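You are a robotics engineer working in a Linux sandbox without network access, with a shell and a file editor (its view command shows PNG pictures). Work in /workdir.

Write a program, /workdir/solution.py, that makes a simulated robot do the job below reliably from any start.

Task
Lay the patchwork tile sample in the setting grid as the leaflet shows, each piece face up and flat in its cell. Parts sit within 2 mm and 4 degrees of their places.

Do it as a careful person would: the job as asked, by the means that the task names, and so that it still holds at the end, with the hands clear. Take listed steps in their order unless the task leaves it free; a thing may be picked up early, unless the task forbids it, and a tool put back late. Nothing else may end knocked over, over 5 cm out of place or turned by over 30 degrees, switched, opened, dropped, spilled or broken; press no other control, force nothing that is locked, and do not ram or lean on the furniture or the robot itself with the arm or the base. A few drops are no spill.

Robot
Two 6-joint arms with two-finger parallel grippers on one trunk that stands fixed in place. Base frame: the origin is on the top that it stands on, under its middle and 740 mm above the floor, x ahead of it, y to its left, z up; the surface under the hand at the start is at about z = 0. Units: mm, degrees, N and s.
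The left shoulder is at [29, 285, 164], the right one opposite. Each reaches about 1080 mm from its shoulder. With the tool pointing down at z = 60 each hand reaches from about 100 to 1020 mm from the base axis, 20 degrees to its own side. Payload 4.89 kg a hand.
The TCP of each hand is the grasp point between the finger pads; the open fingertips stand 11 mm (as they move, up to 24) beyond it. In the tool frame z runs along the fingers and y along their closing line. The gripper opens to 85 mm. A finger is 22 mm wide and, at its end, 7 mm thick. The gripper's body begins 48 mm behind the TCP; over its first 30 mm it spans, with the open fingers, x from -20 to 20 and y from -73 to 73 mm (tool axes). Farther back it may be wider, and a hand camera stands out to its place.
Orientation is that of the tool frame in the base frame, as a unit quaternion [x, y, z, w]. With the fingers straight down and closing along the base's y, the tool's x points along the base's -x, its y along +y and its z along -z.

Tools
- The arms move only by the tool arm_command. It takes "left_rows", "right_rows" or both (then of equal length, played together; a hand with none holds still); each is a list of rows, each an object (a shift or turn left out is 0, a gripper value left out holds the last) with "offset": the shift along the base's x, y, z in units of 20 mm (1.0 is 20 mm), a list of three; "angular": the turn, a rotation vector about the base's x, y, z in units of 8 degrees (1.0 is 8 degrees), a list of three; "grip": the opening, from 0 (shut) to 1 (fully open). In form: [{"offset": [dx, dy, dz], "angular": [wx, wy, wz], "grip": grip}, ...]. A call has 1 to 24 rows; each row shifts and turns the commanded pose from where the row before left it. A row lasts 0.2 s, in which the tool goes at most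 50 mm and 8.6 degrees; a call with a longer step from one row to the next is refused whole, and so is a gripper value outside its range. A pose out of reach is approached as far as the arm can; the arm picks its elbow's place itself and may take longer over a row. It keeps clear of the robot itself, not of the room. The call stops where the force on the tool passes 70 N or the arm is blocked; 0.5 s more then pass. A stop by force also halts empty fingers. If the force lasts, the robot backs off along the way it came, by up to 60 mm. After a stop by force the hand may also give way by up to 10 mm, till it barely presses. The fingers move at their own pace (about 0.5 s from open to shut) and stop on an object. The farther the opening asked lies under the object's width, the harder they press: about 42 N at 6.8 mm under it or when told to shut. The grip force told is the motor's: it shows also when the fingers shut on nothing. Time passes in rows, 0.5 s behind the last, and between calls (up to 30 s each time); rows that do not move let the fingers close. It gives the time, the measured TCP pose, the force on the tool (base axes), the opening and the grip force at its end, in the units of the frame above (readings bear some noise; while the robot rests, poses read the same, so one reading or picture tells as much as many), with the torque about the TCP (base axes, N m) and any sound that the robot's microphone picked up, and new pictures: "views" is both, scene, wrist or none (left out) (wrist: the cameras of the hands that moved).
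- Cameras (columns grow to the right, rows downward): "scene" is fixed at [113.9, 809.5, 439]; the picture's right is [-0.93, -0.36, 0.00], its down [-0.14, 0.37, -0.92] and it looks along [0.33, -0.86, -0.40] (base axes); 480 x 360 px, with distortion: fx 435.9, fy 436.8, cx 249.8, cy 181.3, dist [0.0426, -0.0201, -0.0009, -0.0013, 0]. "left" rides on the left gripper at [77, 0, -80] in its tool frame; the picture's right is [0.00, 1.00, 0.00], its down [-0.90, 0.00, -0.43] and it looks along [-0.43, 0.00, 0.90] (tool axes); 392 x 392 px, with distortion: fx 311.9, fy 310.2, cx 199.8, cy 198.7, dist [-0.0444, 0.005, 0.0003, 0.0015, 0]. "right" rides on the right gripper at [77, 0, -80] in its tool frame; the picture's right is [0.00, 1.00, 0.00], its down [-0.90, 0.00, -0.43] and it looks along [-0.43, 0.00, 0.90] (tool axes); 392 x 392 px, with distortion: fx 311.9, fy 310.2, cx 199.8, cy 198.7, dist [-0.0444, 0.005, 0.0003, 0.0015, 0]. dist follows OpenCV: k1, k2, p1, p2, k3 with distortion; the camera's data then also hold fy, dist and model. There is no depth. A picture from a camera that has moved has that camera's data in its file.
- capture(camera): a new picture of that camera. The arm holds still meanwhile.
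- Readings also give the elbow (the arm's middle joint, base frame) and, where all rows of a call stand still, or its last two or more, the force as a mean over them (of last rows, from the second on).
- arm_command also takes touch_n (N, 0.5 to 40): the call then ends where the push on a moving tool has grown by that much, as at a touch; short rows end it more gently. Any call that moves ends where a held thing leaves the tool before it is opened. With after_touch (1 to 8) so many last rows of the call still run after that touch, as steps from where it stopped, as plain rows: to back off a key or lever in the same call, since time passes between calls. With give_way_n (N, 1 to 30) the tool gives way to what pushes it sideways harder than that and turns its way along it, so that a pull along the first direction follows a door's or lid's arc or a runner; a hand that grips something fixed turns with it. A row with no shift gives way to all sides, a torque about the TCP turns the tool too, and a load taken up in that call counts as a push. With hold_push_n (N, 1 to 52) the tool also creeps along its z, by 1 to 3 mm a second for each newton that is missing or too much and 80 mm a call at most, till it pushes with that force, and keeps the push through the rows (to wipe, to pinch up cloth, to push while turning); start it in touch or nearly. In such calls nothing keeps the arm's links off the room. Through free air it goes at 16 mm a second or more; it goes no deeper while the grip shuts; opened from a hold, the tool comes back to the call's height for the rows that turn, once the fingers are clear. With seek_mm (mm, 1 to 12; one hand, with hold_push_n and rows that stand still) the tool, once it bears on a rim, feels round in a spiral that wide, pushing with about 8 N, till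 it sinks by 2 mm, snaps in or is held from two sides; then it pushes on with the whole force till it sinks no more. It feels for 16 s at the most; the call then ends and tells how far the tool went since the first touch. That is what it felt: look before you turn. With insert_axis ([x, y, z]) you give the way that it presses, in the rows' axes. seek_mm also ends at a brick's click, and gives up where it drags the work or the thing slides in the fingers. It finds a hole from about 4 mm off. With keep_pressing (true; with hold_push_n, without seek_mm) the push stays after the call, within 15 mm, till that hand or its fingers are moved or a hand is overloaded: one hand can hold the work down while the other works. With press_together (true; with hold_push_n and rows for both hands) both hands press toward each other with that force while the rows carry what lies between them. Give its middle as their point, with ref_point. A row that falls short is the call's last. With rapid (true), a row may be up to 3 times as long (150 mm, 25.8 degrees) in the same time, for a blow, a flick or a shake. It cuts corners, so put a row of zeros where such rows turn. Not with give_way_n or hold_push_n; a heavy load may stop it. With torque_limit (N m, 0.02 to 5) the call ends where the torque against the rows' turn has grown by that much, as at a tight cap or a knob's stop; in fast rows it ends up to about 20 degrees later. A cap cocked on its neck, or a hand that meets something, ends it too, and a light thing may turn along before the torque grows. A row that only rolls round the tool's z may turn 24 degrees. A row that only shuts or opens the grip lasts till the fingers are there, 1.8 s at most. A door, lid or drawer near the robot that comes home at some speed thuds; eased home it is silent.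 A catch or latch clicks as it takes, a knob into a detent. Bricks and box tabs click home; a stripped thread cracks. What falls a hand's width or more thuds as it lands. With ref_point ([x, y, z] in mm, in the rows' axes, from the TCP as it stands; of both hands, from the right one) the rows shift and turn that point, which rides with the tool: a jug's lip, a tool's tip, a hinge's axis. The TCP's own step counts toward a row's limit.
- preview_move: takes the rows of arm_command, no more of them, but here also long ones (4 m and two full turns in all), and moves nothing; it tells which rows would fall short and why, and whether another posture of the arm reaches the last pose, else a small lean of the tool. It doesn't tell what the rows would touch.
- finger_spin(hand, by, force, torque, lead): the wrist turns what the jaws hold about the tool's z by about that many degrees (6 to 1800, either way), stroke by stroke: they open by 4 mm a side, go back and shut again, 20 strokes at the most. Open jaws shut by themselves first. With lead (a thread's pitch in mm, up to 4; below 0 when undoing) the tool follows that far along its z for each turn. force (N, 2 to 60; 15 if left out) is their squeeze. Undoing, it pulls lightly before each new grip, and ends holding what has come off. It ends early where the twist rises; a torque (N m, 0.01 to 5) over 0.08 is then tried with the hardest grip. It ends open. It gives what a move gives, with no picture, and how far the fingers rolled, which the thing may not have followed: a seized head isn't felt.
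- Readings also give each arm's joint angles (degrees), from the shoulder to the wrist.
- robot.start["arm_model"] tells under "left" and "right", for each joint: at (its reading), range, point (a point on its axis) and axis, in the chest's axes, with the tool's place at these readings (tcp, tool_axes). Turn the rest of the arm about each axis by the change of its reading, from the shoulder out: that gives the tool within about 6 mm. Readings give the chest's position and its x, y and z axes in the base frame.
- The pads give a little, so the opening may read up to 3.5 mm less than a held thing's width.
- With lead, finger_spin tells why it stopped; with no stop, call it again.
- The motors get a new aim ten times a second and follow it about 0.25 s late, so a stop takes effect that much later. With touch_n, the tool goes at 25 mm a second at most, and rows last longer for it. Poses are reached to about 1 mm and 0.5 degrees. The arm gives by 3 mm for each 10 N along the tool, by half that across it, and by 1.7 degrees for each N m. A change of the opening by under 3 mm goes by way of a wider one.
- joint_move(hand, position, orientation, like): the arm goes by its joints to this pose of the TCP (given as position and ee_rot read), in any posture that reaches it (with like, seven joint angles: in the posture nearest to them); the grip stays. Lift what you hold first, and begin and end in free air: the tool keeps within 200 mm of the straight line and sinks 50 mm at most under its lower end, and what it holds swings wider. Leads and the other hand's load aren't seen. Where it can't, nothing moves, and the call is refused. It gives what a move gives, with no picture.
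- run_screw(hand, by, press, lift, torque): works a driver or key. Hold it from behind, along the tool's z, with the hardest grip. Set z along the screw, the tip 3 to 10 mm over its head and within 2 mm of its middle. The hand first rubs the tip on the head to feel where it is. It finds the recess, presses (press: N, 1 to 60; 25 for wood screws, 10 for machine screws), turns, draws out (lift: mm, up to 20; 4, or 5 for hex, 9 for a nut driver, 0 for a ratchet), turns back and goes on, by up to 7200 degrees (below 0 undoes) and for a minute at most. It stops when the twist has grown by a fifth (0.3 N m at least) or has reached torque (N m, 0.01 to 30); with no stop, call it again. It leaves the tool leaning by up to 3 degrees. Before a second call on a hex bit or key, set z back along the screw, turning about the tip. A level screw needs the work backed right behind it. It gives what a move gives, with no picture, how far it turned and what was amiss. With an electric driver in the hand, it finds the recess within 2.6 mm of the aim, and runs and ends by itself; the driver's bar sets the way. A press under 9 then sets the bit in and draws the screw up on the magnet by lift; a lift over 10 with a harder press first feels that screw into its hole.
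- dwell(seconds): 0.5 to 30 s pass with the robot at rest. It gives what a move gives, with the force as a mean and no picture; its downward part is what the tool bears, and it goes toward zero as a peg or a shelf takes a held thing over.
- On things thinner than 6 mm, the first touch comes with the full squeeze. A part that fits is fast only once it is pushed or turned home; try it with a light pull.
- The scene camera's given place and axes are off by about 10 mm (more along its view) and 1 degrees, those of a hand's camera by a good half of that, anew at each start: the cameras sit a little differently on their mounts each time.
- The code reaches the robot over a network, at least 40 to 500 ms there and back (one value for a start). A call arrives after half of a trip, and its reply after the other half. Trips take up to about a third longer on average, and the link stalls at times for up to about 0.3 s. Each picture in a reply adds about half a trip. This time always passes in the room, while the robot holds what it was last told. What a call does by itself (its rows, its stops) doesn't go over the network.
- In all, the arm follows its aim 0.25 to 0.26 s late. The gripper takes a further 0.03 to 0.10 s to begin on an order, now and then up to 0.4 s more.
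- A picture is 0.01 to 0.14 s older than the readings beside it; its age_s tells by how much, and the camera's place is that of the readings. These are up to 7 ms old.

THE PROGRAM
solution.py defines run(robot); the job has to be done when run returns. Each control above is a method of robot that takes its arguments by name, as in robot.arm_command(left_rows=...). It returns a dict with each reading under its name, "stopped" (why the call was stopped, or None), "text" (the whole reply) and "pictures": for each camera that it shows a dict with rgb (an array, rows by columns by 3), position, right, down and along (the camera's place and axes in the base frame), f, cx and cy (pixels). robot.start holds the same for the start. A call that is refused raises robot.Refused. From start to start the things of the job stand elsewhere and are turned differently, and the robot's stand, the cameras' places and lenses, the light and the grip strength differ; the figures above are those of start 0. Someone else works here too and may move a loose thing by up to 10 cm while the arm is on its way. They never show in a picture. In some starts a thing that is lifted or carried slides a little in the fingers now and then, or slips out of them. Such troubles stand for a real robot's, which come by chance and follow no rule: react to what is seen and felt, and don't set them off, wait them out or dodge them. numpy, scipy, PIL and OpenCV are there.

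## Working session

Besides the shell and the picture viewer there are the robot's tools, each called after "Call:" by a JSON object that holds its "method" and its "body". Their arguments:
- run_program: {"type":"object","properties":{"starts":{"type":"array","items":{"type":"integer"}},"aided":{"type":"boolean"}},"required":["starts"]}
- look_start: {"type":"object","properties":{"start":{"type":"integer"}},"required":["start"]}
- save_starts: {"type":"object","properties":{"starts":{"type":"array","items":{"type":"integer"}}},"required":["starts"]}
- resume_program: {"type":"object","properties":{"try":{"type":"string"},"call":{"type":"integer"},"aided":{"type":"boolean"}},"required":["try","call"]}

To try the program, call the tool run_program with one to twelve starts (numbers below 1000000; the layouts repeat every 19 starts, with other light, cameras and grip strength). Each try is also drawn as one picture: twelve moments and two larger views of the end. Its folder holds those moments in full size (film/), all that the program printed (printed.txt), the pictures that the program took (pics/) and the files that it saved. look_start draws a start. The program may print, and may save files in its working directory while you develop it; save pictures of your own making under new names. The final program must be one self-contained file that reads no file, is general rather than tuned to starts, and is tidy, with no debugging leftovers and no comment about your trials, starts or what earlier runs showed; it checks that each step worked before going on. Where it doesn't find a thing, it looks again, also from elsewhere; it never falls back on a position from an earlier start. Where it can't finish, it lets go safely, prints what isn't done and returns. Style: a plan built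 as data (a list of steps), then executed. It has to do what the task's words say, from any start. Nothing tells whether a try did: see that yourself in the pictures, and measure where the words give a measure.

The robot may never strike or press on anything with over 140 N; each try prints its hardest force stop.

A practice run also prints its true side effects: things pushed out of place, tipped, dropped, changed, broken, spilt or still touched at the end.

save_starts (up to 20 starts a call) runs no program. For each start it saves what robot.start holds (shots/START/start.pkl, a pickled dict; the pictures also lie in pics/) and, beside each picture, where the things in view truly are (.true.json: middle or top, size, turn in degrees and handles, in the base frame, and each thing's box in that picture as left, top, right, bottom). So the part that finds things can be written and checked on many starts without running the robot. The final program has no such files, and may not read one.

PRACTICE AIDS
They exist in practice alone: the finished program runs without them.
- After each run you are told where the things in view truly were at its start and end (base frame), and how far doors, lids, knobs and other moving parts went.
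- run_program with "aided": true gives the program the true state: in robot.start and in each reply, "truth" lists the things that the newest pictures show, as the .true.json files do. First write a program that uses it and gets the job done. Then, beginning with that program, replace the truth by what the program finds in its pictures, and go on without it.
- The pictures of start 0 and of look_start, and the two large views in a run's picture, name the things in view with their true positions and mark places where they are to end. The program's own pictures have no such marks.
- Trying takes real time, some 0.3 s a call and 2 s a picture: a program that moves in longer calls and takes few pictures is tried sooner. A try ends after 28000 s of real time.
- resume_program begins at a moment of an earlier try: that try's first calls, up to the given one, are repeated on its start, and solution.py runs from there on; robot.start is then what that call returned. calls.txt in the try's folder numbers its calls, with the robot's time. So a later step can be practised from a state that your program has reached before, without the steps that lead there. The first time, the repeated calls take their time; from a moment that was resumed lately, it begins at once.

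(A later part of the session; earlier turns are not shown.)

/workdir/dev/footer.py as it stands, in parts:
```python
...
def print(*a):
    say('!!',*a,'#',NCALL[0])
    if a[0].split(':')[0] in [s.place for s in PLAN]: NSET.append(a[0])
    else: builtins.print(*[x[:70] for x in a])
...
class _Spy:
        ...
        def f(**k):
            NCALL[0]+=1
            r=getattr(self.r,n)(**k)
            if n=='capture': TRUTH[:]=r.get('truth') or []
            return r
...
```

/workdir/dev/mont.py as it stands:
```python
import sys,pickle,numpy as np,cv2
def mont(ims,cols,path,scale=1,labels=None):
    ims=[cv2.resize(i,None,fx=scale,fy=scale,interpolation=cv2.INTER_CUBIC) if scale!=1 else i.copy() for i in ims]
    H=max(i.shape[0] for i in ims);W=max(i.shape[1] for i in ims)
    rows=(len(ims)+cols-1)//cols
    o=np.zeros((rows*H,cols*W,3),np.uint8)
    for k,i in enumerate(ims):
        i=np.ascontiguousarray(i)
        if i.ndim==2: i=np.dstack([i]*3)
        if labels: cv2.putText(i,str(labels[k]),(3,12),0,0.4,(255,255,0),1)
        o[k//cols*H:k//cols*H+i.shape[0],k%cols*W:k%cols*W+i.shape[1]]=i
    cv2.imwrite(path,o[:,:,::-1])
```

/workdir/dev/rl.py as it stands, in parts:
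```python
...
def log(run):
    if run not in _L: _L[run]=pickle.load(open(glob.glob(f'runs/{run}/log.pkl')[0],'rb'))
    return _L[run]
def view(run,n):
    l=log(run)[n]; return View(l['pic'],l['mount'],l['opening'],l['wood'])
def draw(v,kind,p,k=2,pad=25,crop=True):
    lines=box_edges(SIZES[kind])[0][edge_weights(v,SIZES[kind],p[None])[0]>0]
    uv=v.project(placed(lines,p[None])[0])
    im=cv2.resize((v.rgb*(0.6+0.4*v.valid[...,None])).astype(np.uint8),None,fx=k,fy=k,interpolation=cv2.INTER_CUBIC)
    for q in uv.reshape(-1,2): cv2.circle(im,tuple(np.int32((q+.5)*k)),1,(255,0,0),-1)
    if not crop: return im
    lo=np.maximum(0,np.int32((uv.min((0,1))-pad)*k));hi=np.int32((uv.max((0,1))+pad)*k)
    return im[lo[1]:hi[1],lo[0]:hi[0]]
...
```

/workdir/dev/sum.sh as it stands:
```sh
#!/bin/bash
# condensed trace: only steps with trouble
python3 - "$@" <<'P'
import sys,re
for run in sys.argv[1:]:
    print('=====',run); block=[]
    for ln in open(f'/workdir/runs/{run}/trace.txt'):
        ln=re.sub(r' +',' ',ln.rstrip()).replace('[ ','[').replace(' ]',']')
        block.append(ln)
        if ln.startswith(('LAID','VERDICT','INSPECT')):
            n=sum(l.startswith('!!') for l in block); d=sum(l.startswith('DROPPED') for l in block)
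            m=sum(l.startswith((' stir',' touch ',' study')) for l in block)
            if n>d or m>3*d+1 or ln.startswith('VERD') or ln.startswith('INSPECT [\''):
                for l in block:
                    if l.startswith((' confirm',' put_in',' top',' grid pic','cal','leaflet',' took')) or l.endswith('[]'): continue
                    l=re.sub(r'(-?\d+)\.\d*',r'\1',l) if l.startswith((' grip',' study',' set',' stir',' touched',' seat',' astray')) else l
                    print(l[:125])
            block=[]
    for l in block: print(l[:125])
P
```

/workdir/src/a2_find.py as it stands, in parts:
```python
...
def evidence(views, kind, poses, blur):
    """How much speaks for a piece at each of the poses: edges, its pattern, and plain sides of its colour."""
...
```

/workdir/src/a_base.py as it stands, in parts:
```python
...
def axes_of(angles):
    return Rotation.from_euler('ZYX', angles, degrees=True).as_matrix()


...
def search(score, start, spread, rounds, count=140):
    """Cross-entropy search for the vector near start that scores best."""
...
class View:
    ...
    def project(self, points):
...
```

```bash
cd /workdir; grep -h -B4 -A2 "astray" runs/023_start{13,8,14}/trace.txt | grep -B4 -A2 "astray.*force\|astray.*70" | cut -c1-200 | tr -s ' '; dev/sum.sh 023_start3 023_start8 | grep -v "strangers"
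```

```text
 seat pic 97 [ 296.1 -155.3 32.6 0.8 0. 0. ] 1.77 err [ 0.1 -0.3 0.6 -0.2]
 top 32.0
LAID near row, middle t 1781 # 476
 top 23.2
 astray left [ 487.5 -109.2 47. 90.2 0.1 -0.2] [ 483.8 -108.8 40.9 90.3 -0.1 0.4] stopped in row 13 (left hand): the force on the tool passed its limit 
 stir [ 466.9 -106.7 47. 90.2 0.1 -0.2] [ 483.8 -108.8 40.9 90.3 -0.1 0.4]
PUSHED grid [20.6 -2.5] flag False
--
 grid pic 144 [0.27, -0.07, -0.06] 0.91
 study strip True [ 441.1 -308.9 8.8 177.7 -0.7 -84.1] 1.05 pic 147 err [-0.6 -1.9 -3. 0.7] TILT 27
 grip strip right [ 501.5 -303.1 31.1 -2.3 0. 0. ] turn -180 shift -60 open 29 sq False room 15 cost 14.3 legs 2 # 750
 touched [ 501.5 -303.1 31.1 -2.3 0. 0. ] [ 501.4 -303.8 34.8 -2.3 0. 0. ] stopped in row 5 (right hand): the force on the tool changed by as much as was asked; the commanded po
 astray right [ 501.5 -303.1 70.1 -2.3 0. 0. ] [ 501.8 -303.5 53.2 -2.3 0. 0. ] stopped in row 4 (right hand): the held thing left the tool; the comma
!! far border: the strip piece slipped from the fingers # 756
 grid pic 148 [-0.0, -0.18, 0.0] 0.92
--
 seat pic 95 [ 295.9 -109.2 32.1 -0.6 0. 0. ] 1.74 err [-0.1 -0.2 0.1 0.4]
 top 32.2
LAID near row, right t 1624 # 469
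 top 23.2
 astray left [258. -59.7 47. 90.2 0.1 0.2] [249.3 -61.1 41.8 90.2 -0.2 0.8] stopped in row 12 (left hand): the force on the tool passed its limit 
 stir [233.9 -64. 47. 90.2 0.1 0.2] [249.3 -61.1 41.8 90.2 -0.2 0.8]
PUSHED grid [24.1 4.3] flag False
--
LAID near row, left t 2740 # 732
 grip wheel left [569.1 368.8 24.7 52.7 0. 0. ] turn 0 shift 0 open 63 sq True room 104 cost 0.7 legs 3 # 733
 confirm pic 149 [569.9 368.4 15. 52.8 0. 0. ] 1.75 err [-0.1 -0.6 1. -0.2]
 confirm pic 150 [569.9 368.5 15.1 52.7 0. 0. ] 1.75 err [-0.1 -0.5 1.1 -0.3]
 astray left [570.2 369. 62.1 52.7 0. 0. ] [569.9 368.7 61.7 52.5 0. 0. ] stopped in row 6 (left hand): the held thing left the tool; the comman
!! near row, middle: the wheel piece slipped from the fingers # 741
 grid pic 151 [-0.22, 0.23, -0.18] 0.95
--
 seat pic 186 [349.6 -50.1 32.8 -0.1 0. 0. ] 1.53 err [-0.4 -0.1 0.8 -0.1]
 top 32.1
LAID right border t 3565 # 956
 top 26.2
 astray right [490.1 77.4 50. -90.2 -0.4 0.1] [470.8 75.9 46.9 -90. -0.2 0.1] stopped in row 5 (right hand): the force on the tool passed its limit 
 stir [467.6 75.9 50. -90.2 -0.4 0.1] [470.8 75.9 46.9 -90. -0.2 0.1]
PUSHED grid [22.5 1.5] flag False
===== 023_start3
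 grip flower left [348 139 27 -15 0 0] turn -90 shift 0 open 63 sq True room 27 cost 0 legs 2 # 511
 astray left [347 138 68 -15 0 0] [347 138 67 -15 0 -0] stopped in row 6 (left hand): the held thing left the tool; the comma
!! near row, left: the flower piece slipped from the fingers # 519
 study flower True [347 138 19 74 0 0] 1 pic 105 err [-0 -0 -0 -0]
 touch flower -0.1
 grip flower left [347 138 29 -15 0 0] turn -90 shift 0 open 63 sq True room 27 cost 0 legs 1 # 542
 seat pic 109 [295 -1 33 0 0 0] 1 err [-1 -0 1 0]
LAID near row, left t 1922 # 572
 grip corner right [264 -244 28 46 0 0] turn 0 shift 0 open 37 sq True room 36 cost 0 legs 2 # 781
DROPPED corner [307.9 -177.8]
!! far left corner: the corner piece slipped from the fingers # 801
 study corner True [313 -203 18 72 26 -8] 1 pic 148 err [-0 -0 -0 -3] TILT 155
 touch corner 5.4
 study corner True [316 -199 17 77 31 -1] 1 pic 151 err [-0 0 -0 -0] TILT 151
 grip corner right [315 -204 32 77 0 0] turn 0 shift -6 open 37 sq False room 6 cost 13 legs 1 # 833
 set down [188 -135 17 137 0 0] tool [137 -29 0] doubt False
 grip corner right [188 -135 28 47 0 0] turn -90 shift 0 open 37 sq True room 8 cost 0 legs 1 # 852
 astray right [187 -135 64 47 0 0] [187 -136 64 47 0 0] stopped in row 6 (right hand): the held thing left the tool; the comm
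!! far left corner: the corner piece slipped from the fingers # 866
 study corner True [185 -139 13 40 -0 -0] 1 pic 159 err [-0 -0 -0 0] TILT 180
 touch corner 0.4
 grip corner right [185 -139 25 40 0 0] turn 0 shift 0 open 37 sq True room 12 cost 0 legs 1 # 889
DROPPED corner [282.9 -72.7]
!! far left corner: the corner piece slipped from the fingers # 909
 study corner True [282 -72 45 24 0 0] 1 pic 166 err [-0 0 -0 -0] TILT 180
 touch corner 0.3
 grip corner right [282 -72 57 24 0 0] turn 0 shift 0 open 37 sq True room 196 cost 0 legs 2 # 930
DROPPED corner [347.9 -24.1]
!! far left corner: the corner piece slipped from the fingers # 947
 study corner True [347 -21 45 14 -0 0] 2 pic 173 err [0 -0 -0 -0] TILT 180
 touch corner 0.5
 grip corner right [347 -21 57 14 0 0] turn 0 shift 0 open 37 sq True room 196 cost 0 legs 2 # 968
 seat pic 177 [444 39 33 0 0 0] 1 err [-0 -0 1 0] TILT 180
LAID far left corner t 3328 # 995
 grip corner right [251 -387 30 27 20 0] turn 0 shift 0 open 37 sq False room 14 cost 13 legs 2 # 1047
 set down [189 -179 17 27 0 0] tool [27 20 0] doubt False
 grip corner right [189 -179 28 27 0 0] turn 0 shift 0 open 37 sq True room 20 cost 0 legs 1 # 1065
 astray right [188 -179 64 27 0 0] [188 -179 63 27 0 -0] stopped in row 6 (right hand): the held thing left the tool; the com
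!! near left corner: the corner piece slipped from the fingers # 1078
 study corner True [191 -177 13 12 -0 1] 1 pic 194 err [0 0 -0 -0]
 touch corner 0.4
 grip corner right [191 -177 25 12 0 0] turn 0 shift 0 open 37 sq True room 22 cost 0 legs 1 # 1101
 astray right [253 39 66 90 -0 0] [253 38 68 89 0 0] stopped in row 13 (right hand): the held thing left the tool; the comm
!! near left corner: the corner piece slipped from the fingers # 1116
 study corner False [254 -143 33 4 0 0] 1 pic 201 err [51 -105 14 20] TILT 90
 touch corner -7.3
 study corner False [280 -111 54 0 0 0] 1 pic 204 err [77 -73 35 16] TILT 90
 touch corner -22.3
 study corner False [280 -91 50 -0 0 0] 1 pic 207 err [77 -53 31 15] TILT 90
 touch corner -18.8
 study corner False [300 -91 53 0 -1 -2] 1 pic 211 err [97 -53 34 16] TILT 90
 touch corner -21.5
 changes pic 212 [(392, -203, 14, 179, 0.6), (209, -36, 14, -160, 0.5), (270, -212, 14, 178, 0.4), (335, -206, 14, 168, 0.3),
 study corner False [392 -204 14 179 0 0] 0 pic 215 err [-53 -54 -18 -0]
 study corner True [209 -40 11 74 -0 89] 0 pic 218 err [0 -0 -0 -0] TILT 90
 touch corner 0.2
 study corner True [210 -39 12 73 -0 89] 0 pic 221 err [0 0 0 -0] TILT 90
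 grip corner right [203 -37 35 -16 0 0] turn -90 shift 0 open 31 sq False room 3 cost 11 legs 1 # 1232
 set down [171 -100 17 73 0 0] tool [-17 59 -0] doubt True
 study corner True [179 -103 13 75 1 -0] 1 pic 225 err [0 -0 -0 -0]
 grip corner right [179 -103 25 75 0 0] turn 0 shift 0 open 37 sq True room 16 cost 0 legs 1 # 1259
 seat pic 229 [254 40 31 0 0 0] 1 err [-0 0 -0 0]
LAID near left corner t 4115 # 1293
!! All pieces are laid. # 1358
===== 023_start8
 grip corner right [268 -291 28 44 0 0] turn 0 shift 0 open 37 sq True room 83 cost 0 legs 2 # 750
DROPPED corner [264.1 -193.2]
!! near left corner: the corner piece slipped from the fingers # 766
 study corner False [165 -262 42 28 -8 10] 1 pic 147 err [-94 -62 23 -36] TILT 90
 touch corner -22.6
 study corner False [159 -269 29 31 0 0] 1 pic 150 err [-100 -70 10 -33] TILT 90
 touch corner -15.5
 study corner False [281 -125 56 -0 0 0] 1 pic 153 err [21 74 37 24] TILT 90
 touch corner -22.1
 study corner False [281 -104 56 -0 0 -0] 1 pic 156 err [21 94 37 24] TILT 90
 touch corner -24.0
 study corner False [303 -103 52 89 -3 -2] 1 pic 160 err [43 95 33 24] TILT 90
 touch corner -20.9
 study corner False [303 -125 54 -0 0 0] 1 pic 163 err [43 73 35 24] TILT 90
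 touch corner -22.7
 changes pic 164 [(261, -193, 14, 50, 0.5)]
 study corner True [262 -192 12 154 -1 89] 0 pic 167 err [-0 0 0 -1] TILT 90
 touch corner -0.5
 study corner True [262 -192 12 154 -0 89] 0 pic 170 err [-0 0 0 -0] TILT 90
 grip corner right [259 -199 35 79 0 0] turn -75 shift 0 open 34 sq False room 2 cost 16 legs 1 # 924
 set down [171 -152 17 169 0 0] tool [79 60 0] doubt True
 study corner True [172 -149 13 167 1 -1] 1 pic 174 err [0 0 -0 -0]
 grip corner right [172 -149 25 77 0 0] turn -90 shift 0 open 37 sq True room 24 cost 0 legs 1 # 950
 seat pic 178 [254 40 32 -0 0 0] 2 err [-0 0 0 -0]
LAID near left corner t 3270 # 975
!! All pieces are laid. # 1038
VERDICT [('near right corner', array([190.1, 0. , 0.]))] [1.1 0. 1.]
```

```bash
cd /workdir; dev/sum.sh 023_start14 023_start17 023_start5 | grep -v "strangers" | awk '/=====/{p=1} p' | head -130; tail -3 runs/023_start{13,3}/trace.txt | cut -c1-200
```

```text
===== 023_start14
 grip diamond left [349 252 28 -2 0 0] turn 0 shift 0 open 63 sq True room 42 cost 0 legs 2 # 192
!! far row, right: the diamond piece is not where it was # 196
 study diamond True [405 233 20 0 -0 0] 1 pic 53 err [-0 0 0 -0]
 touch diamond -0.1
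 grip diamond left [405 233 29 0 0 0] turn 0 shift 0 open 63 sq True room 22 cost 0 legs 1 # 219
 seat pic 57 [403 -9 32 0 0 0] 1 err [-0 -0 0 0]
LAID far row, right t 1003 # 239
 grip scroll left [430 417 26 -0 0 0] turn 0 shift 0 open 63 sq True room 39 cost 0 legs 2 # 317
 astray left [432 417 68 0 0 0] [431 416 68 -0 -0 0] stopped in row 6 (left hand): the held thing left the tool; the comman
!! centre: the scroll piece slipped from the fingers # 325
 study scroll True [430 414 20 1 0 -0] 1 pic 78 err [0 0 0 -0]
 touch scroll -0.7
 grip scroll left [430 414 29 1 0 0] turn 0 shift 0 open 63 sq True room 42 cost 0 legs 1 # 348
DROPPED scroll [357.9 83.7]
!! centre: the scroll piece slipped from the fingers # 360
 study scroll True [357 83 45 0 -0 0] 1 pic 85 err [-0 0 -0 0]
 touch scroll 0.2
 grip scroll left [357 83 55 0 0 0] turn 0 shift 0 open 63 sq True room 196 cost 0 legs 2 # 381
DROPPED scroll [355.7 70.5]
!! centre: the scroll piece slipped from the fingers # 393
 study scroll True [350 57 41 -15 5 18] 1 pic 92 err [0 -0 -0 2] TILT 19
 touch scroll 1.9
 study scroll True [352 61 41 -14 5 21] 1 pic 95 err [-0 0 0 1] TILT 21
 grip scroll left [352 61 50 -104 0 0] turn -90 shift 0 open 66 sq False room 196 cost 12 legs 1 # 423
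 set down [170 126 17 -44 0 0] tool [-134 -19 -0] doubt False
 grip scroll left [170 126 26 -44 0 0] turn 0 shift 0 open 63 sq True room 17 cost 0 legs 1 # 443
DROPPED scroll wild [274.8 78.8]
!! centre: the scroll piece slipped from the fingers # 458
 changes pic 102 [(132, -16, 14, -145, 0.7)]
 study scroll True [135 -5 25 23 0 -89] 0 pic 105 err [0 -0 0 0] TILT 90
 touch scroll -1.0
 study scroll True [135 -5 25 23 -0 -89] 0 pic 108 err [0 -0 -0 0] TILT 90
 grip scroll left [138 -12 59 -66 0 0] turn -90 shift 0 open 63 sq False room 69 cost 10 legs 1 # 496
 set down [144 134 17 23 0 0] tool [-66 59 -0] doubt True
 study scroll True [146 129 0 22 0 179] 1 pic 112 err [0 -0 0 0] TILT 180
 grip scroll left [149 121 23 -67 50 0] turn -90 shift 0 open 63 sq False room 30 cost 16 legs 1 # 523
 set down [144 135 17 -67 0 0] tool [-157 -40 -0] doubt True
 study scroll True [134 131 25 -66 -0 90] 1 pic 116 err [-0 -0 0 0] TILT 90
 grip scroll left [140 133 62 -66 0 0] turn 0 shift 0 open 27 sq False room 138 cost 10 legs 1 # 555
 set down [144 134 17 -66 0 0] tool [-66 -0 -45] doubt True
 study scroll True [151 138 14 22 0 -0] 1 pic 120 err [-0 -0 0 -0]
 grip scroll left [151 138 23 -67 0 0] turn -90 shift 0 open 63 sq True room 31 cost 0 legs 1 # 582
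DROPPED scroll [198.4 116.6]
!! centre: the scroll piece slipped from the fingers # 594
 study scroll True [187 110 14 26 -0 0] 1 pic 127 err [-0 -0 0 -0]
 touch scroll -0.0
 grip scroll left [187 110 23 26 0 0] turn 0 shift 0 open 63 sq True room 8 cost 1 legs 1 # 617
 seat pic 131 [350 44 32 -1 0 0] 1 err [0 -0 -0 -0]
LAID centre t 2363 # 637
 grip wheel left [569 368 24 52 0 0] turn 0 shift 0 open 63 sq True room 104 cost 0 legs 3 # 733
 astray left [570 369 62 52 0 0] [569 368 61 52 0 0] stopped in row 6 (left hand): the held thing left the tool; the comman
!! near row, middle: the wheel piece slipped from the fingers # 741
 study wheel True [570 368 13 55 0 -0] 1 pic 155 err [-0 -0 -0 0]
 touch wheel 0.2
 grip wheel left [570 368 23 -34 0 0] turn -90 shift 0 open 63 sq True room 116 cost 0 legs 3 # 768
 seat pic 159 [294 45 32 0 0 0] 1 err [-1 -0 0 0]
LAID near row, middle t 3005 # 789
 grip strip right [380 -206 29 0 0 0] turn 0 shift 0 open 37 sq True room 18 cost 0 legs 2 # 883
!! left border: the strip piece does not sit squarely in the fingers # 893
 set down [162 154 17 74 0 0] tool [74 -0 0] doubt False
 grip strip left [162 154 28 -105 0 0] turn -180 shift 0 open 37 sq True room 33 cost 1 legs 1 # 909
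 seat pic 182 [349 140 31 0 0 0] 1 err [-0 0 -0 0]
LAID left border t 3512 # 931
 grip corner right [182 51 28 54 0 0] turn 0 shift 0 open 37 sq True room 13 cost 0 legs 2 # 987
 touched [442 140 57 -0 2 0] [442 140 60 -0 2 0] stopped in row 5 (right hand): the force on the tool changed by as much as w
!! far left corner: something is in the way in the cell # 1003
 set down [189 107 17 0 0 0] tool [-0 -0 -0] doubt False
 grip corner left [189 107 28 0 0 0] turn 0 shift 0 open 37 sq True room 23 cost 0 legs 1 # 1016
 astray left [444 140 66 0 0 0] [363 130 68 0 0 -0] stopped in row 8 (left hand): the held thing left the tool; the comman
!! far left corner: the corner piece slipped from the fingers # 1030
 study corner False [404 110 53 0 0 0] 1 pic 202 err [190 -10 34 5] TILT 90
 touch corner -21.1
 changes pic 203 [(218, 128, 14, 96, 0.9)]
 study corner True [221 120 12 87 -1 89] 0 pic 206 err [0 0 0 2] TILT 90
 touch corner -0.1
 study corner True [221 120 11 87 0 87] 0 pic 209 err [0 0 -0 2] TILT 90
 grip corner left [210 121 35 -2 0 0] turn -90 shift 3 open 31 sq False room 1 cost 22 legs 1 # 1088
 set down [171 71 17 86 0 0] tool [-3 59 0] doubt True
 study corner True [179 71 12 86 -0 -0] 1 pic 213 err [0 0 -1 -0]
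 grip corner left [179 71 25 -93 0 0] turn -180 shift 0 open 37 sq True room 18 cost 0 legs 1 # 1115
 touched [445 141 57 -0 3 0] [445 141 58 -0 3 -0] stopped in row 6 (left hand): the force on the tool changed by as much as w
 seat pic 217 [444 139 32 0 0 0] 1 err [-0 -0 0 0]
LAID far left corner t 4046 # 1140
 grip corner right [425 -374 27 0 0 0] turn 0 shift 0 open 37 sq True room 33 cost 0 legs 2 # 1169
 touched [425 -374 26 0 0 0] [425 -374 31 0 0 0] stopped in row 5 (right hand): the force on the tool changed by as much as w
 astray right [254 139 66 89 0 0] [351 -153 73 38 0 -0] stopped in row 9 (right hand): the held thing left the tool; the comm
!! near left corner: the corner piece slipped from the fingers # 1184
 study corner True [394 -315 19 59 -2 0] 1 pic 228 err [237 -49 5 -38]
 touch corner 0.5
 grip corner right [394 -315 31 -30 0 0] turn -90 shift 0 open 38 sq True room 72 cost 0 legs 1 # 1207
 seat pic 232 [255 140 32 0 0 0] 1 err [-190 0 0 0]
LAID near left corner t 4244 # 1236
!! All pieces are laid. # 1300
VERDICT [('near left corner', array([190.3, 0. , 0.]))] [1.2 0. 1.]
===== 023_start17
 study diamond True [33 295 14 41 -1 0] 1 pic 61 err [0 -0 0 -0]
 touch diamond None
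 grip diamond left [29 291 25 -138 40 0] turn -180 shift 0 open 63 sq False room 185 cost 15 legs 3 # 313
 set down [234 207 17 41 0 0] tool [-138 40 0] doubt False
 grip diamond left [234 207 26 -48 0 0] turn -90 shift 0 open 63 sq True room 51 cost 0 legs 1 # 332
 seat pic 68 [299 48 32 0 0 0] 1 err [-0 -0 0 0]
LAID middle row, left t 1202 # 353
 grip wheel left [402 278 28 -2 0 0] turn 0 shift 0 open 63 sq True room 117 cost 0 legs 2 # 508
 astray left [245 -4 64 -89 0 0] [300 96 67 -58 0 0] stopped in row 9 (left hand): the held thing left the tool; the comman
!! near row, middle: the wheel piece slipped from the fingers # 518
 study wheel True [357 199 20 63 -0 -0] 1 pic 101 err [-0 -0 -0 -0]
 touch wheel 0.1
 grip wheel left [357 199 29 -26 0 0] turn -90 shift 0 open 63 sq True room 38 cost 0 legs 1 # 541
 seat pic 105 [245 -5 32 -0 0 0] 1 err [-0 -0 0 -0]
LAID near row, middle t 1791 # 563
 grip star left [299 367 29 2 10 0] turn 0 shift 0 open 63 sq True room 46 cost 1 legs 2 # 570
DROPPED star [294.1 277.9]
!! near row, right: the star piece slipped from the fingers # 584
 study star True [293 277 20 73 -0 -0] 1 pic 112 err [-0 -0 0 0]
 touch star -0.4
 grip star left [293 277 29 -16 0 0] turn -90 shift 0 open 63 sq True room 115 cost 0 legs 1 # 607
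 astray left [293 277 68 -16 0 0] [293 277 67 -16 -0 0] stopped in row 6 (left hand): the held thing left the tool; the comma
!! near row, right: the star piece slipped from the fingers # 615
 study star True [294 276 20 -3 -0 0] 1 pic 119 err [0 0 -0 -0]
 touch star 0.0
 grip star left [294 276 29 -3 0 0] turn 0 shift 0 open 63 sq True room 115 cost 0 legs 1 # 638
 seat pic 123 [245 -59 31 0 0 0] 1 err [-0 -0 -0 -0]
LAID near row, right t 2127 # 658
 stir [183 12 47 89 -0 -0] [178 12 46 89 -0 -0]
 astray left [178 12 86 89 -0 -0] [174 15 79 89 -0 0] None
!! Stopped: the left arm stopped short (None). # 666
!! Not done: strip, far border; strip, left border; strip, right border; strip, near border; corner, far left corner; corner,
VERDICT [('far border', array([204., 12., 0.])), ('left border', array([290.8, 12. , 0.])), ('right border', array([104.1, 12
===== 023_start5tail: option used in invalid context -- 3
```

```bash
cd /workdir; grep -B4 -A1 "does not sit squarely\|something is in the way" runs/023_start14/trace.txt | tr -s ' ' | cut -c1-170; grep -B2 "touched \[ *445" runs/023_start14/trace.txt | tr -s ' '| cut -c1-170; cat > tmp/q.py <<'E'
import sys;sys.path.insert(0,'dev')
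from rl import *
import rl
ims=[];lab=[]
def crop(run,n,name,r,want):
    v=view(run,n); T=[t for t in log(run)[n]['truth'] if name in t['name'] and abs(t.get('tilt',0)-want)<20]
    t=min(T,key=lambda t:np.linalg.norm(v.tool_place-t['centre'])); u=np.int32(v.project(np.array(t['centre'])))
    im=np.pad(v.rgb.astype(np.uint8),((r,r),(r,r),(0,0)))[u[1]:u[1]+2*r,u[0]:u[0]+2*r]
    ims.append(cv2.resize(im,(250,250),interpolation=cv2.INTER_CUBIC)); lab.append(f"{n} tilt {t['tilt']}")
for n in (157,158,159): crop('023_start3',n,'corner',45,180)
for n in (192,193,194): crop('023_start3',n,'corner',45,0)
for n in (216,217,218): crop('023_start3',n,'corner',45,90)
for n in (227,228,229): crop('023_start13',n,'border',110,175)
mont(ims,6,'tmp/a.png',labels=lab)
E
python3 tmp/q.py
```

```text
 confirm pic 175 [ 381.9 -206.5 19.2 0.1 0. 0. ] 1.74 err [-0.1 0.5 -0.8 0.1]
 confirm pic 176 [ 381.9 -206.4 19.4 0.1 0. 0. ] 1.62 err [-0.1 0.6 -0.6 0.1]
 took [ 381.7 -206.3 20. 0.1 0. 0. ] 1.62 w 23.8 err [-0.3 0.7 0. 0.1]
 put_in pic 177 [365. 141. 55.1 0. 1.2 -0.1] 0.0 inhand [-0.1 0.6 11.5] err [-0.1 1. 0.1 0. ]
!! left border: the strip piece does not sit squarely in the fingers # 893
 set down [162. 154. 17. 74.7 0. 0. ] tool [74.9 -0.2 0. ] doubt False
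--
 confirm pic 192 [182. 50.5 14. 54.7 0. 0. ] 1.5 err [-1. -0.5 -0. 0.7]
 took [181.9 50.5 14. 54.7 0. 0. ] 1.5 w 24.0 err [-1.1 -0.5 0. 0.7]
 put_in pic 193 [447.2 139.9 53.5 0.1 -2.3 -0.1] 1.89 inhand [-2.6 0. 13.8] err [ 1.5 -0.1 -1.5 1.1]
 touched [442.6 140.1 57.3 -0.4 2.4 0. ] [442.9 140. 60.1 -0.3 2.4 0.2] stopped in row 5 (right hand): the force on the tool changed by as much as was asked; the commande
!! far left corner: something is in the way in the cell # 1003
 set down [189.2 107.5 17. 0. 0. 0. ] tool [-0.5 -0. -0.2] doubt False
 took [179.3 71.1 13.9 87. 0. 0. ] 2.37 w 24.0 err [ 0.3 0.1 -0.1 -0. ]
 put_in pic 216 [445.7 139.6 55.5 0.3 -3.1 -0.1] 1.73 inhand [ 0.1 -1.4 12.1] err [ 0.1 -1.5 -0.5 0.3]
 touched [445.8 141.1 57.4 -0.6 3.3 0. ] [445.7 141.4 58.5 -0.7 3.3 -0. ] stopped in row 6 (left hand): the force on the tool changed by as much as was asked; the command
```

View /workdir/tmp/a.png

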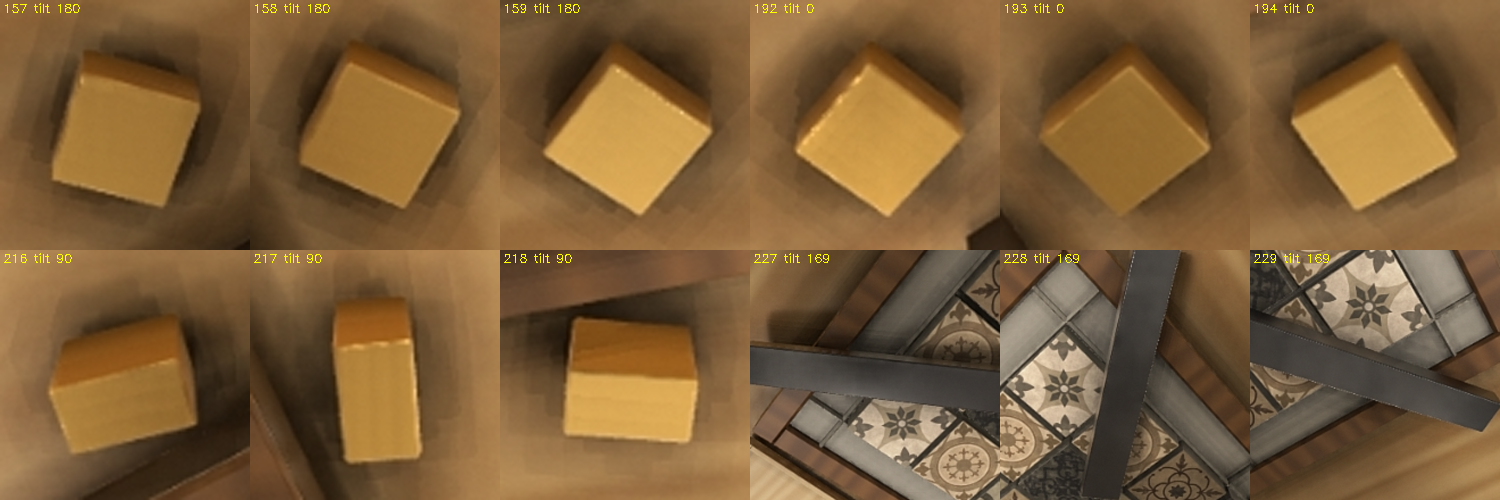

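```bash
cd /workdir; export OMP_NUM_THREADS=1 OPENBLAS_NUM_THREADS=1; cat > tmp/q.py <<'E'
import sys;sys.path.insert(0,'dev')
from rl import *
ims=[];lab=[]
for run,ns,kind in (('023_start7',(145,146,147),'corner'),('023_start13',(138,139,140),'strip')):
    V=[view(run,n) for n in ns]; f=log(run)[ns[0]]['fit']; p=f[1]
    t=min([t for t in log(run)[ns[0]]['truth'] if 'centre' in t],key=lambda t:np.linalg.norm(t['centre']-p[:3])); c=np.array(t['centre']); print(t)
    print('fit',p,evidence(V,kind,p[None],.8))
    R=[]
    for roll in (-t['tilt'],t['tilt']):
        a=np.array([p[3],0,roll]); q=np.r_[c+7*axes_of(a)[:,2],a]
        R.append(search(lambda P:evidence(V,kind,P,.8),q,np.array([.5,.5,.5,.5,.5,1.]),6)); print(R[-1])
    b=max(R,key=lambda r:r[1])[0]
    for pose in (p,b):
        for v in V:
            im=draw(v,kind,pose,3,crop=False); u=np.int32(v.project(c)*3); r=150 if kind=='corner' else 200
            ims.append(cv2.resize(np.pad(im,((r,r),(r,r),(0,0)))[u[1]:u[1]+2*r,u[0]:u[0]+2*r],(260,260)))
mont(ims,6,'tmp/a.png')
E
python3 tmp/q.py
```

```text
{'name': 'corner piece', 'centre': [270.0, -299.0, 11.0], 'size': [24.0, 24.0, 14.0], 'yaw': 0.0, 'tilt': 27, 'foot_top_z': [0.0, 23.0]}
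fit [ 270.83 -307.54    8.72    0.71   -3.3    85.4 ] [0.41]
(array([ 270.05, -295.47,   17.09,    0.63,   -0.65,  -30.67]), 0.3707110649901845)
(array([ 269.8 , -300.54,   17.89,    1.15,   -0.14,   29.68]), 0.005606147618958317)
{'name': 'border strip', 'centre': [404.0, -299.0, 12.0], 'size': [24.0, 158.0, 14.0], 'yaw': -93.0, 'tilt': 30, 'foot_top_z': [0.0, 24.0]}
fit [ 403.15 -308.22    8.87  177.54   -0.73  -81.89] [0.27]
(array([ 403.41, -302.48,   15.89,  177.53,   -0.31,  -30.83]), -0.08367246343411532)
(array([ 403.86, -295.99,   17.27,  177.4 ,   -0.11,   32.51]), 0.25861400812025875)
```

View /workdir/tmp/a.png

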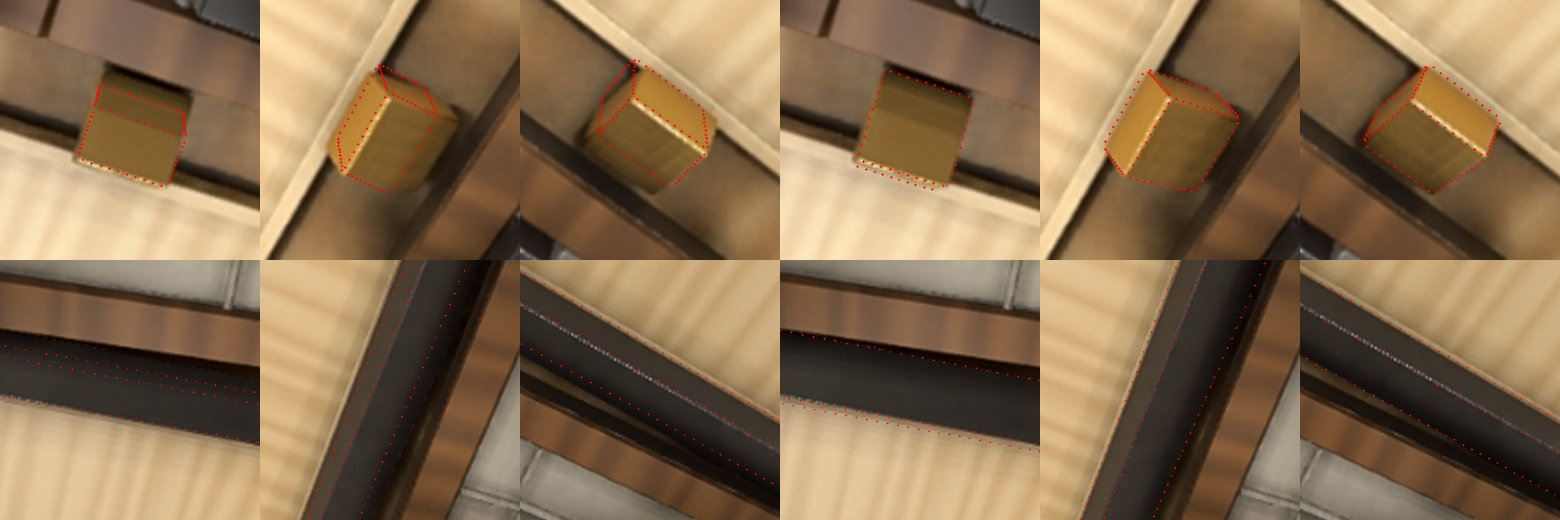

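```bash
cd /workdir; ls; wc -l src/*.py; cat dev/build.sh; cat dev/ed.py
```

```text
__pycache__
dev
pics
runs
shots
solution.py
src
src_019
src_022
start0
tmp
  251 src/a2_find.py
  436 src/a_base.py
  125 src/b_arm.py
  289 src/c_bench.py
  608 src/d_job.py
 1709 total
#!/bin/bash
cd /workdir; cat src/a_base.py src/a2_find.py src/b_arm.py src/c_bench.py src/d_job.py > solution.py
[ "$1" = dev ] && cat dev/footer.py >> solution.py
python3 -m py_compile solution.py && wc -l solution.py
def sub(f,a,b):
    f='src/'+f+'.py'; s=open(f).read(); assert s.count(a)==1,(f,a,s.count(a)); open(f,'w').write(s.replace(a,b))
def between(f,a,z,b):
    f='src/'+f+'.py'; s=open(f).read(); i=s.index(a); j=s.index(z,i+1); open(f,'w').write(s[:i]+b+s[j:])
```

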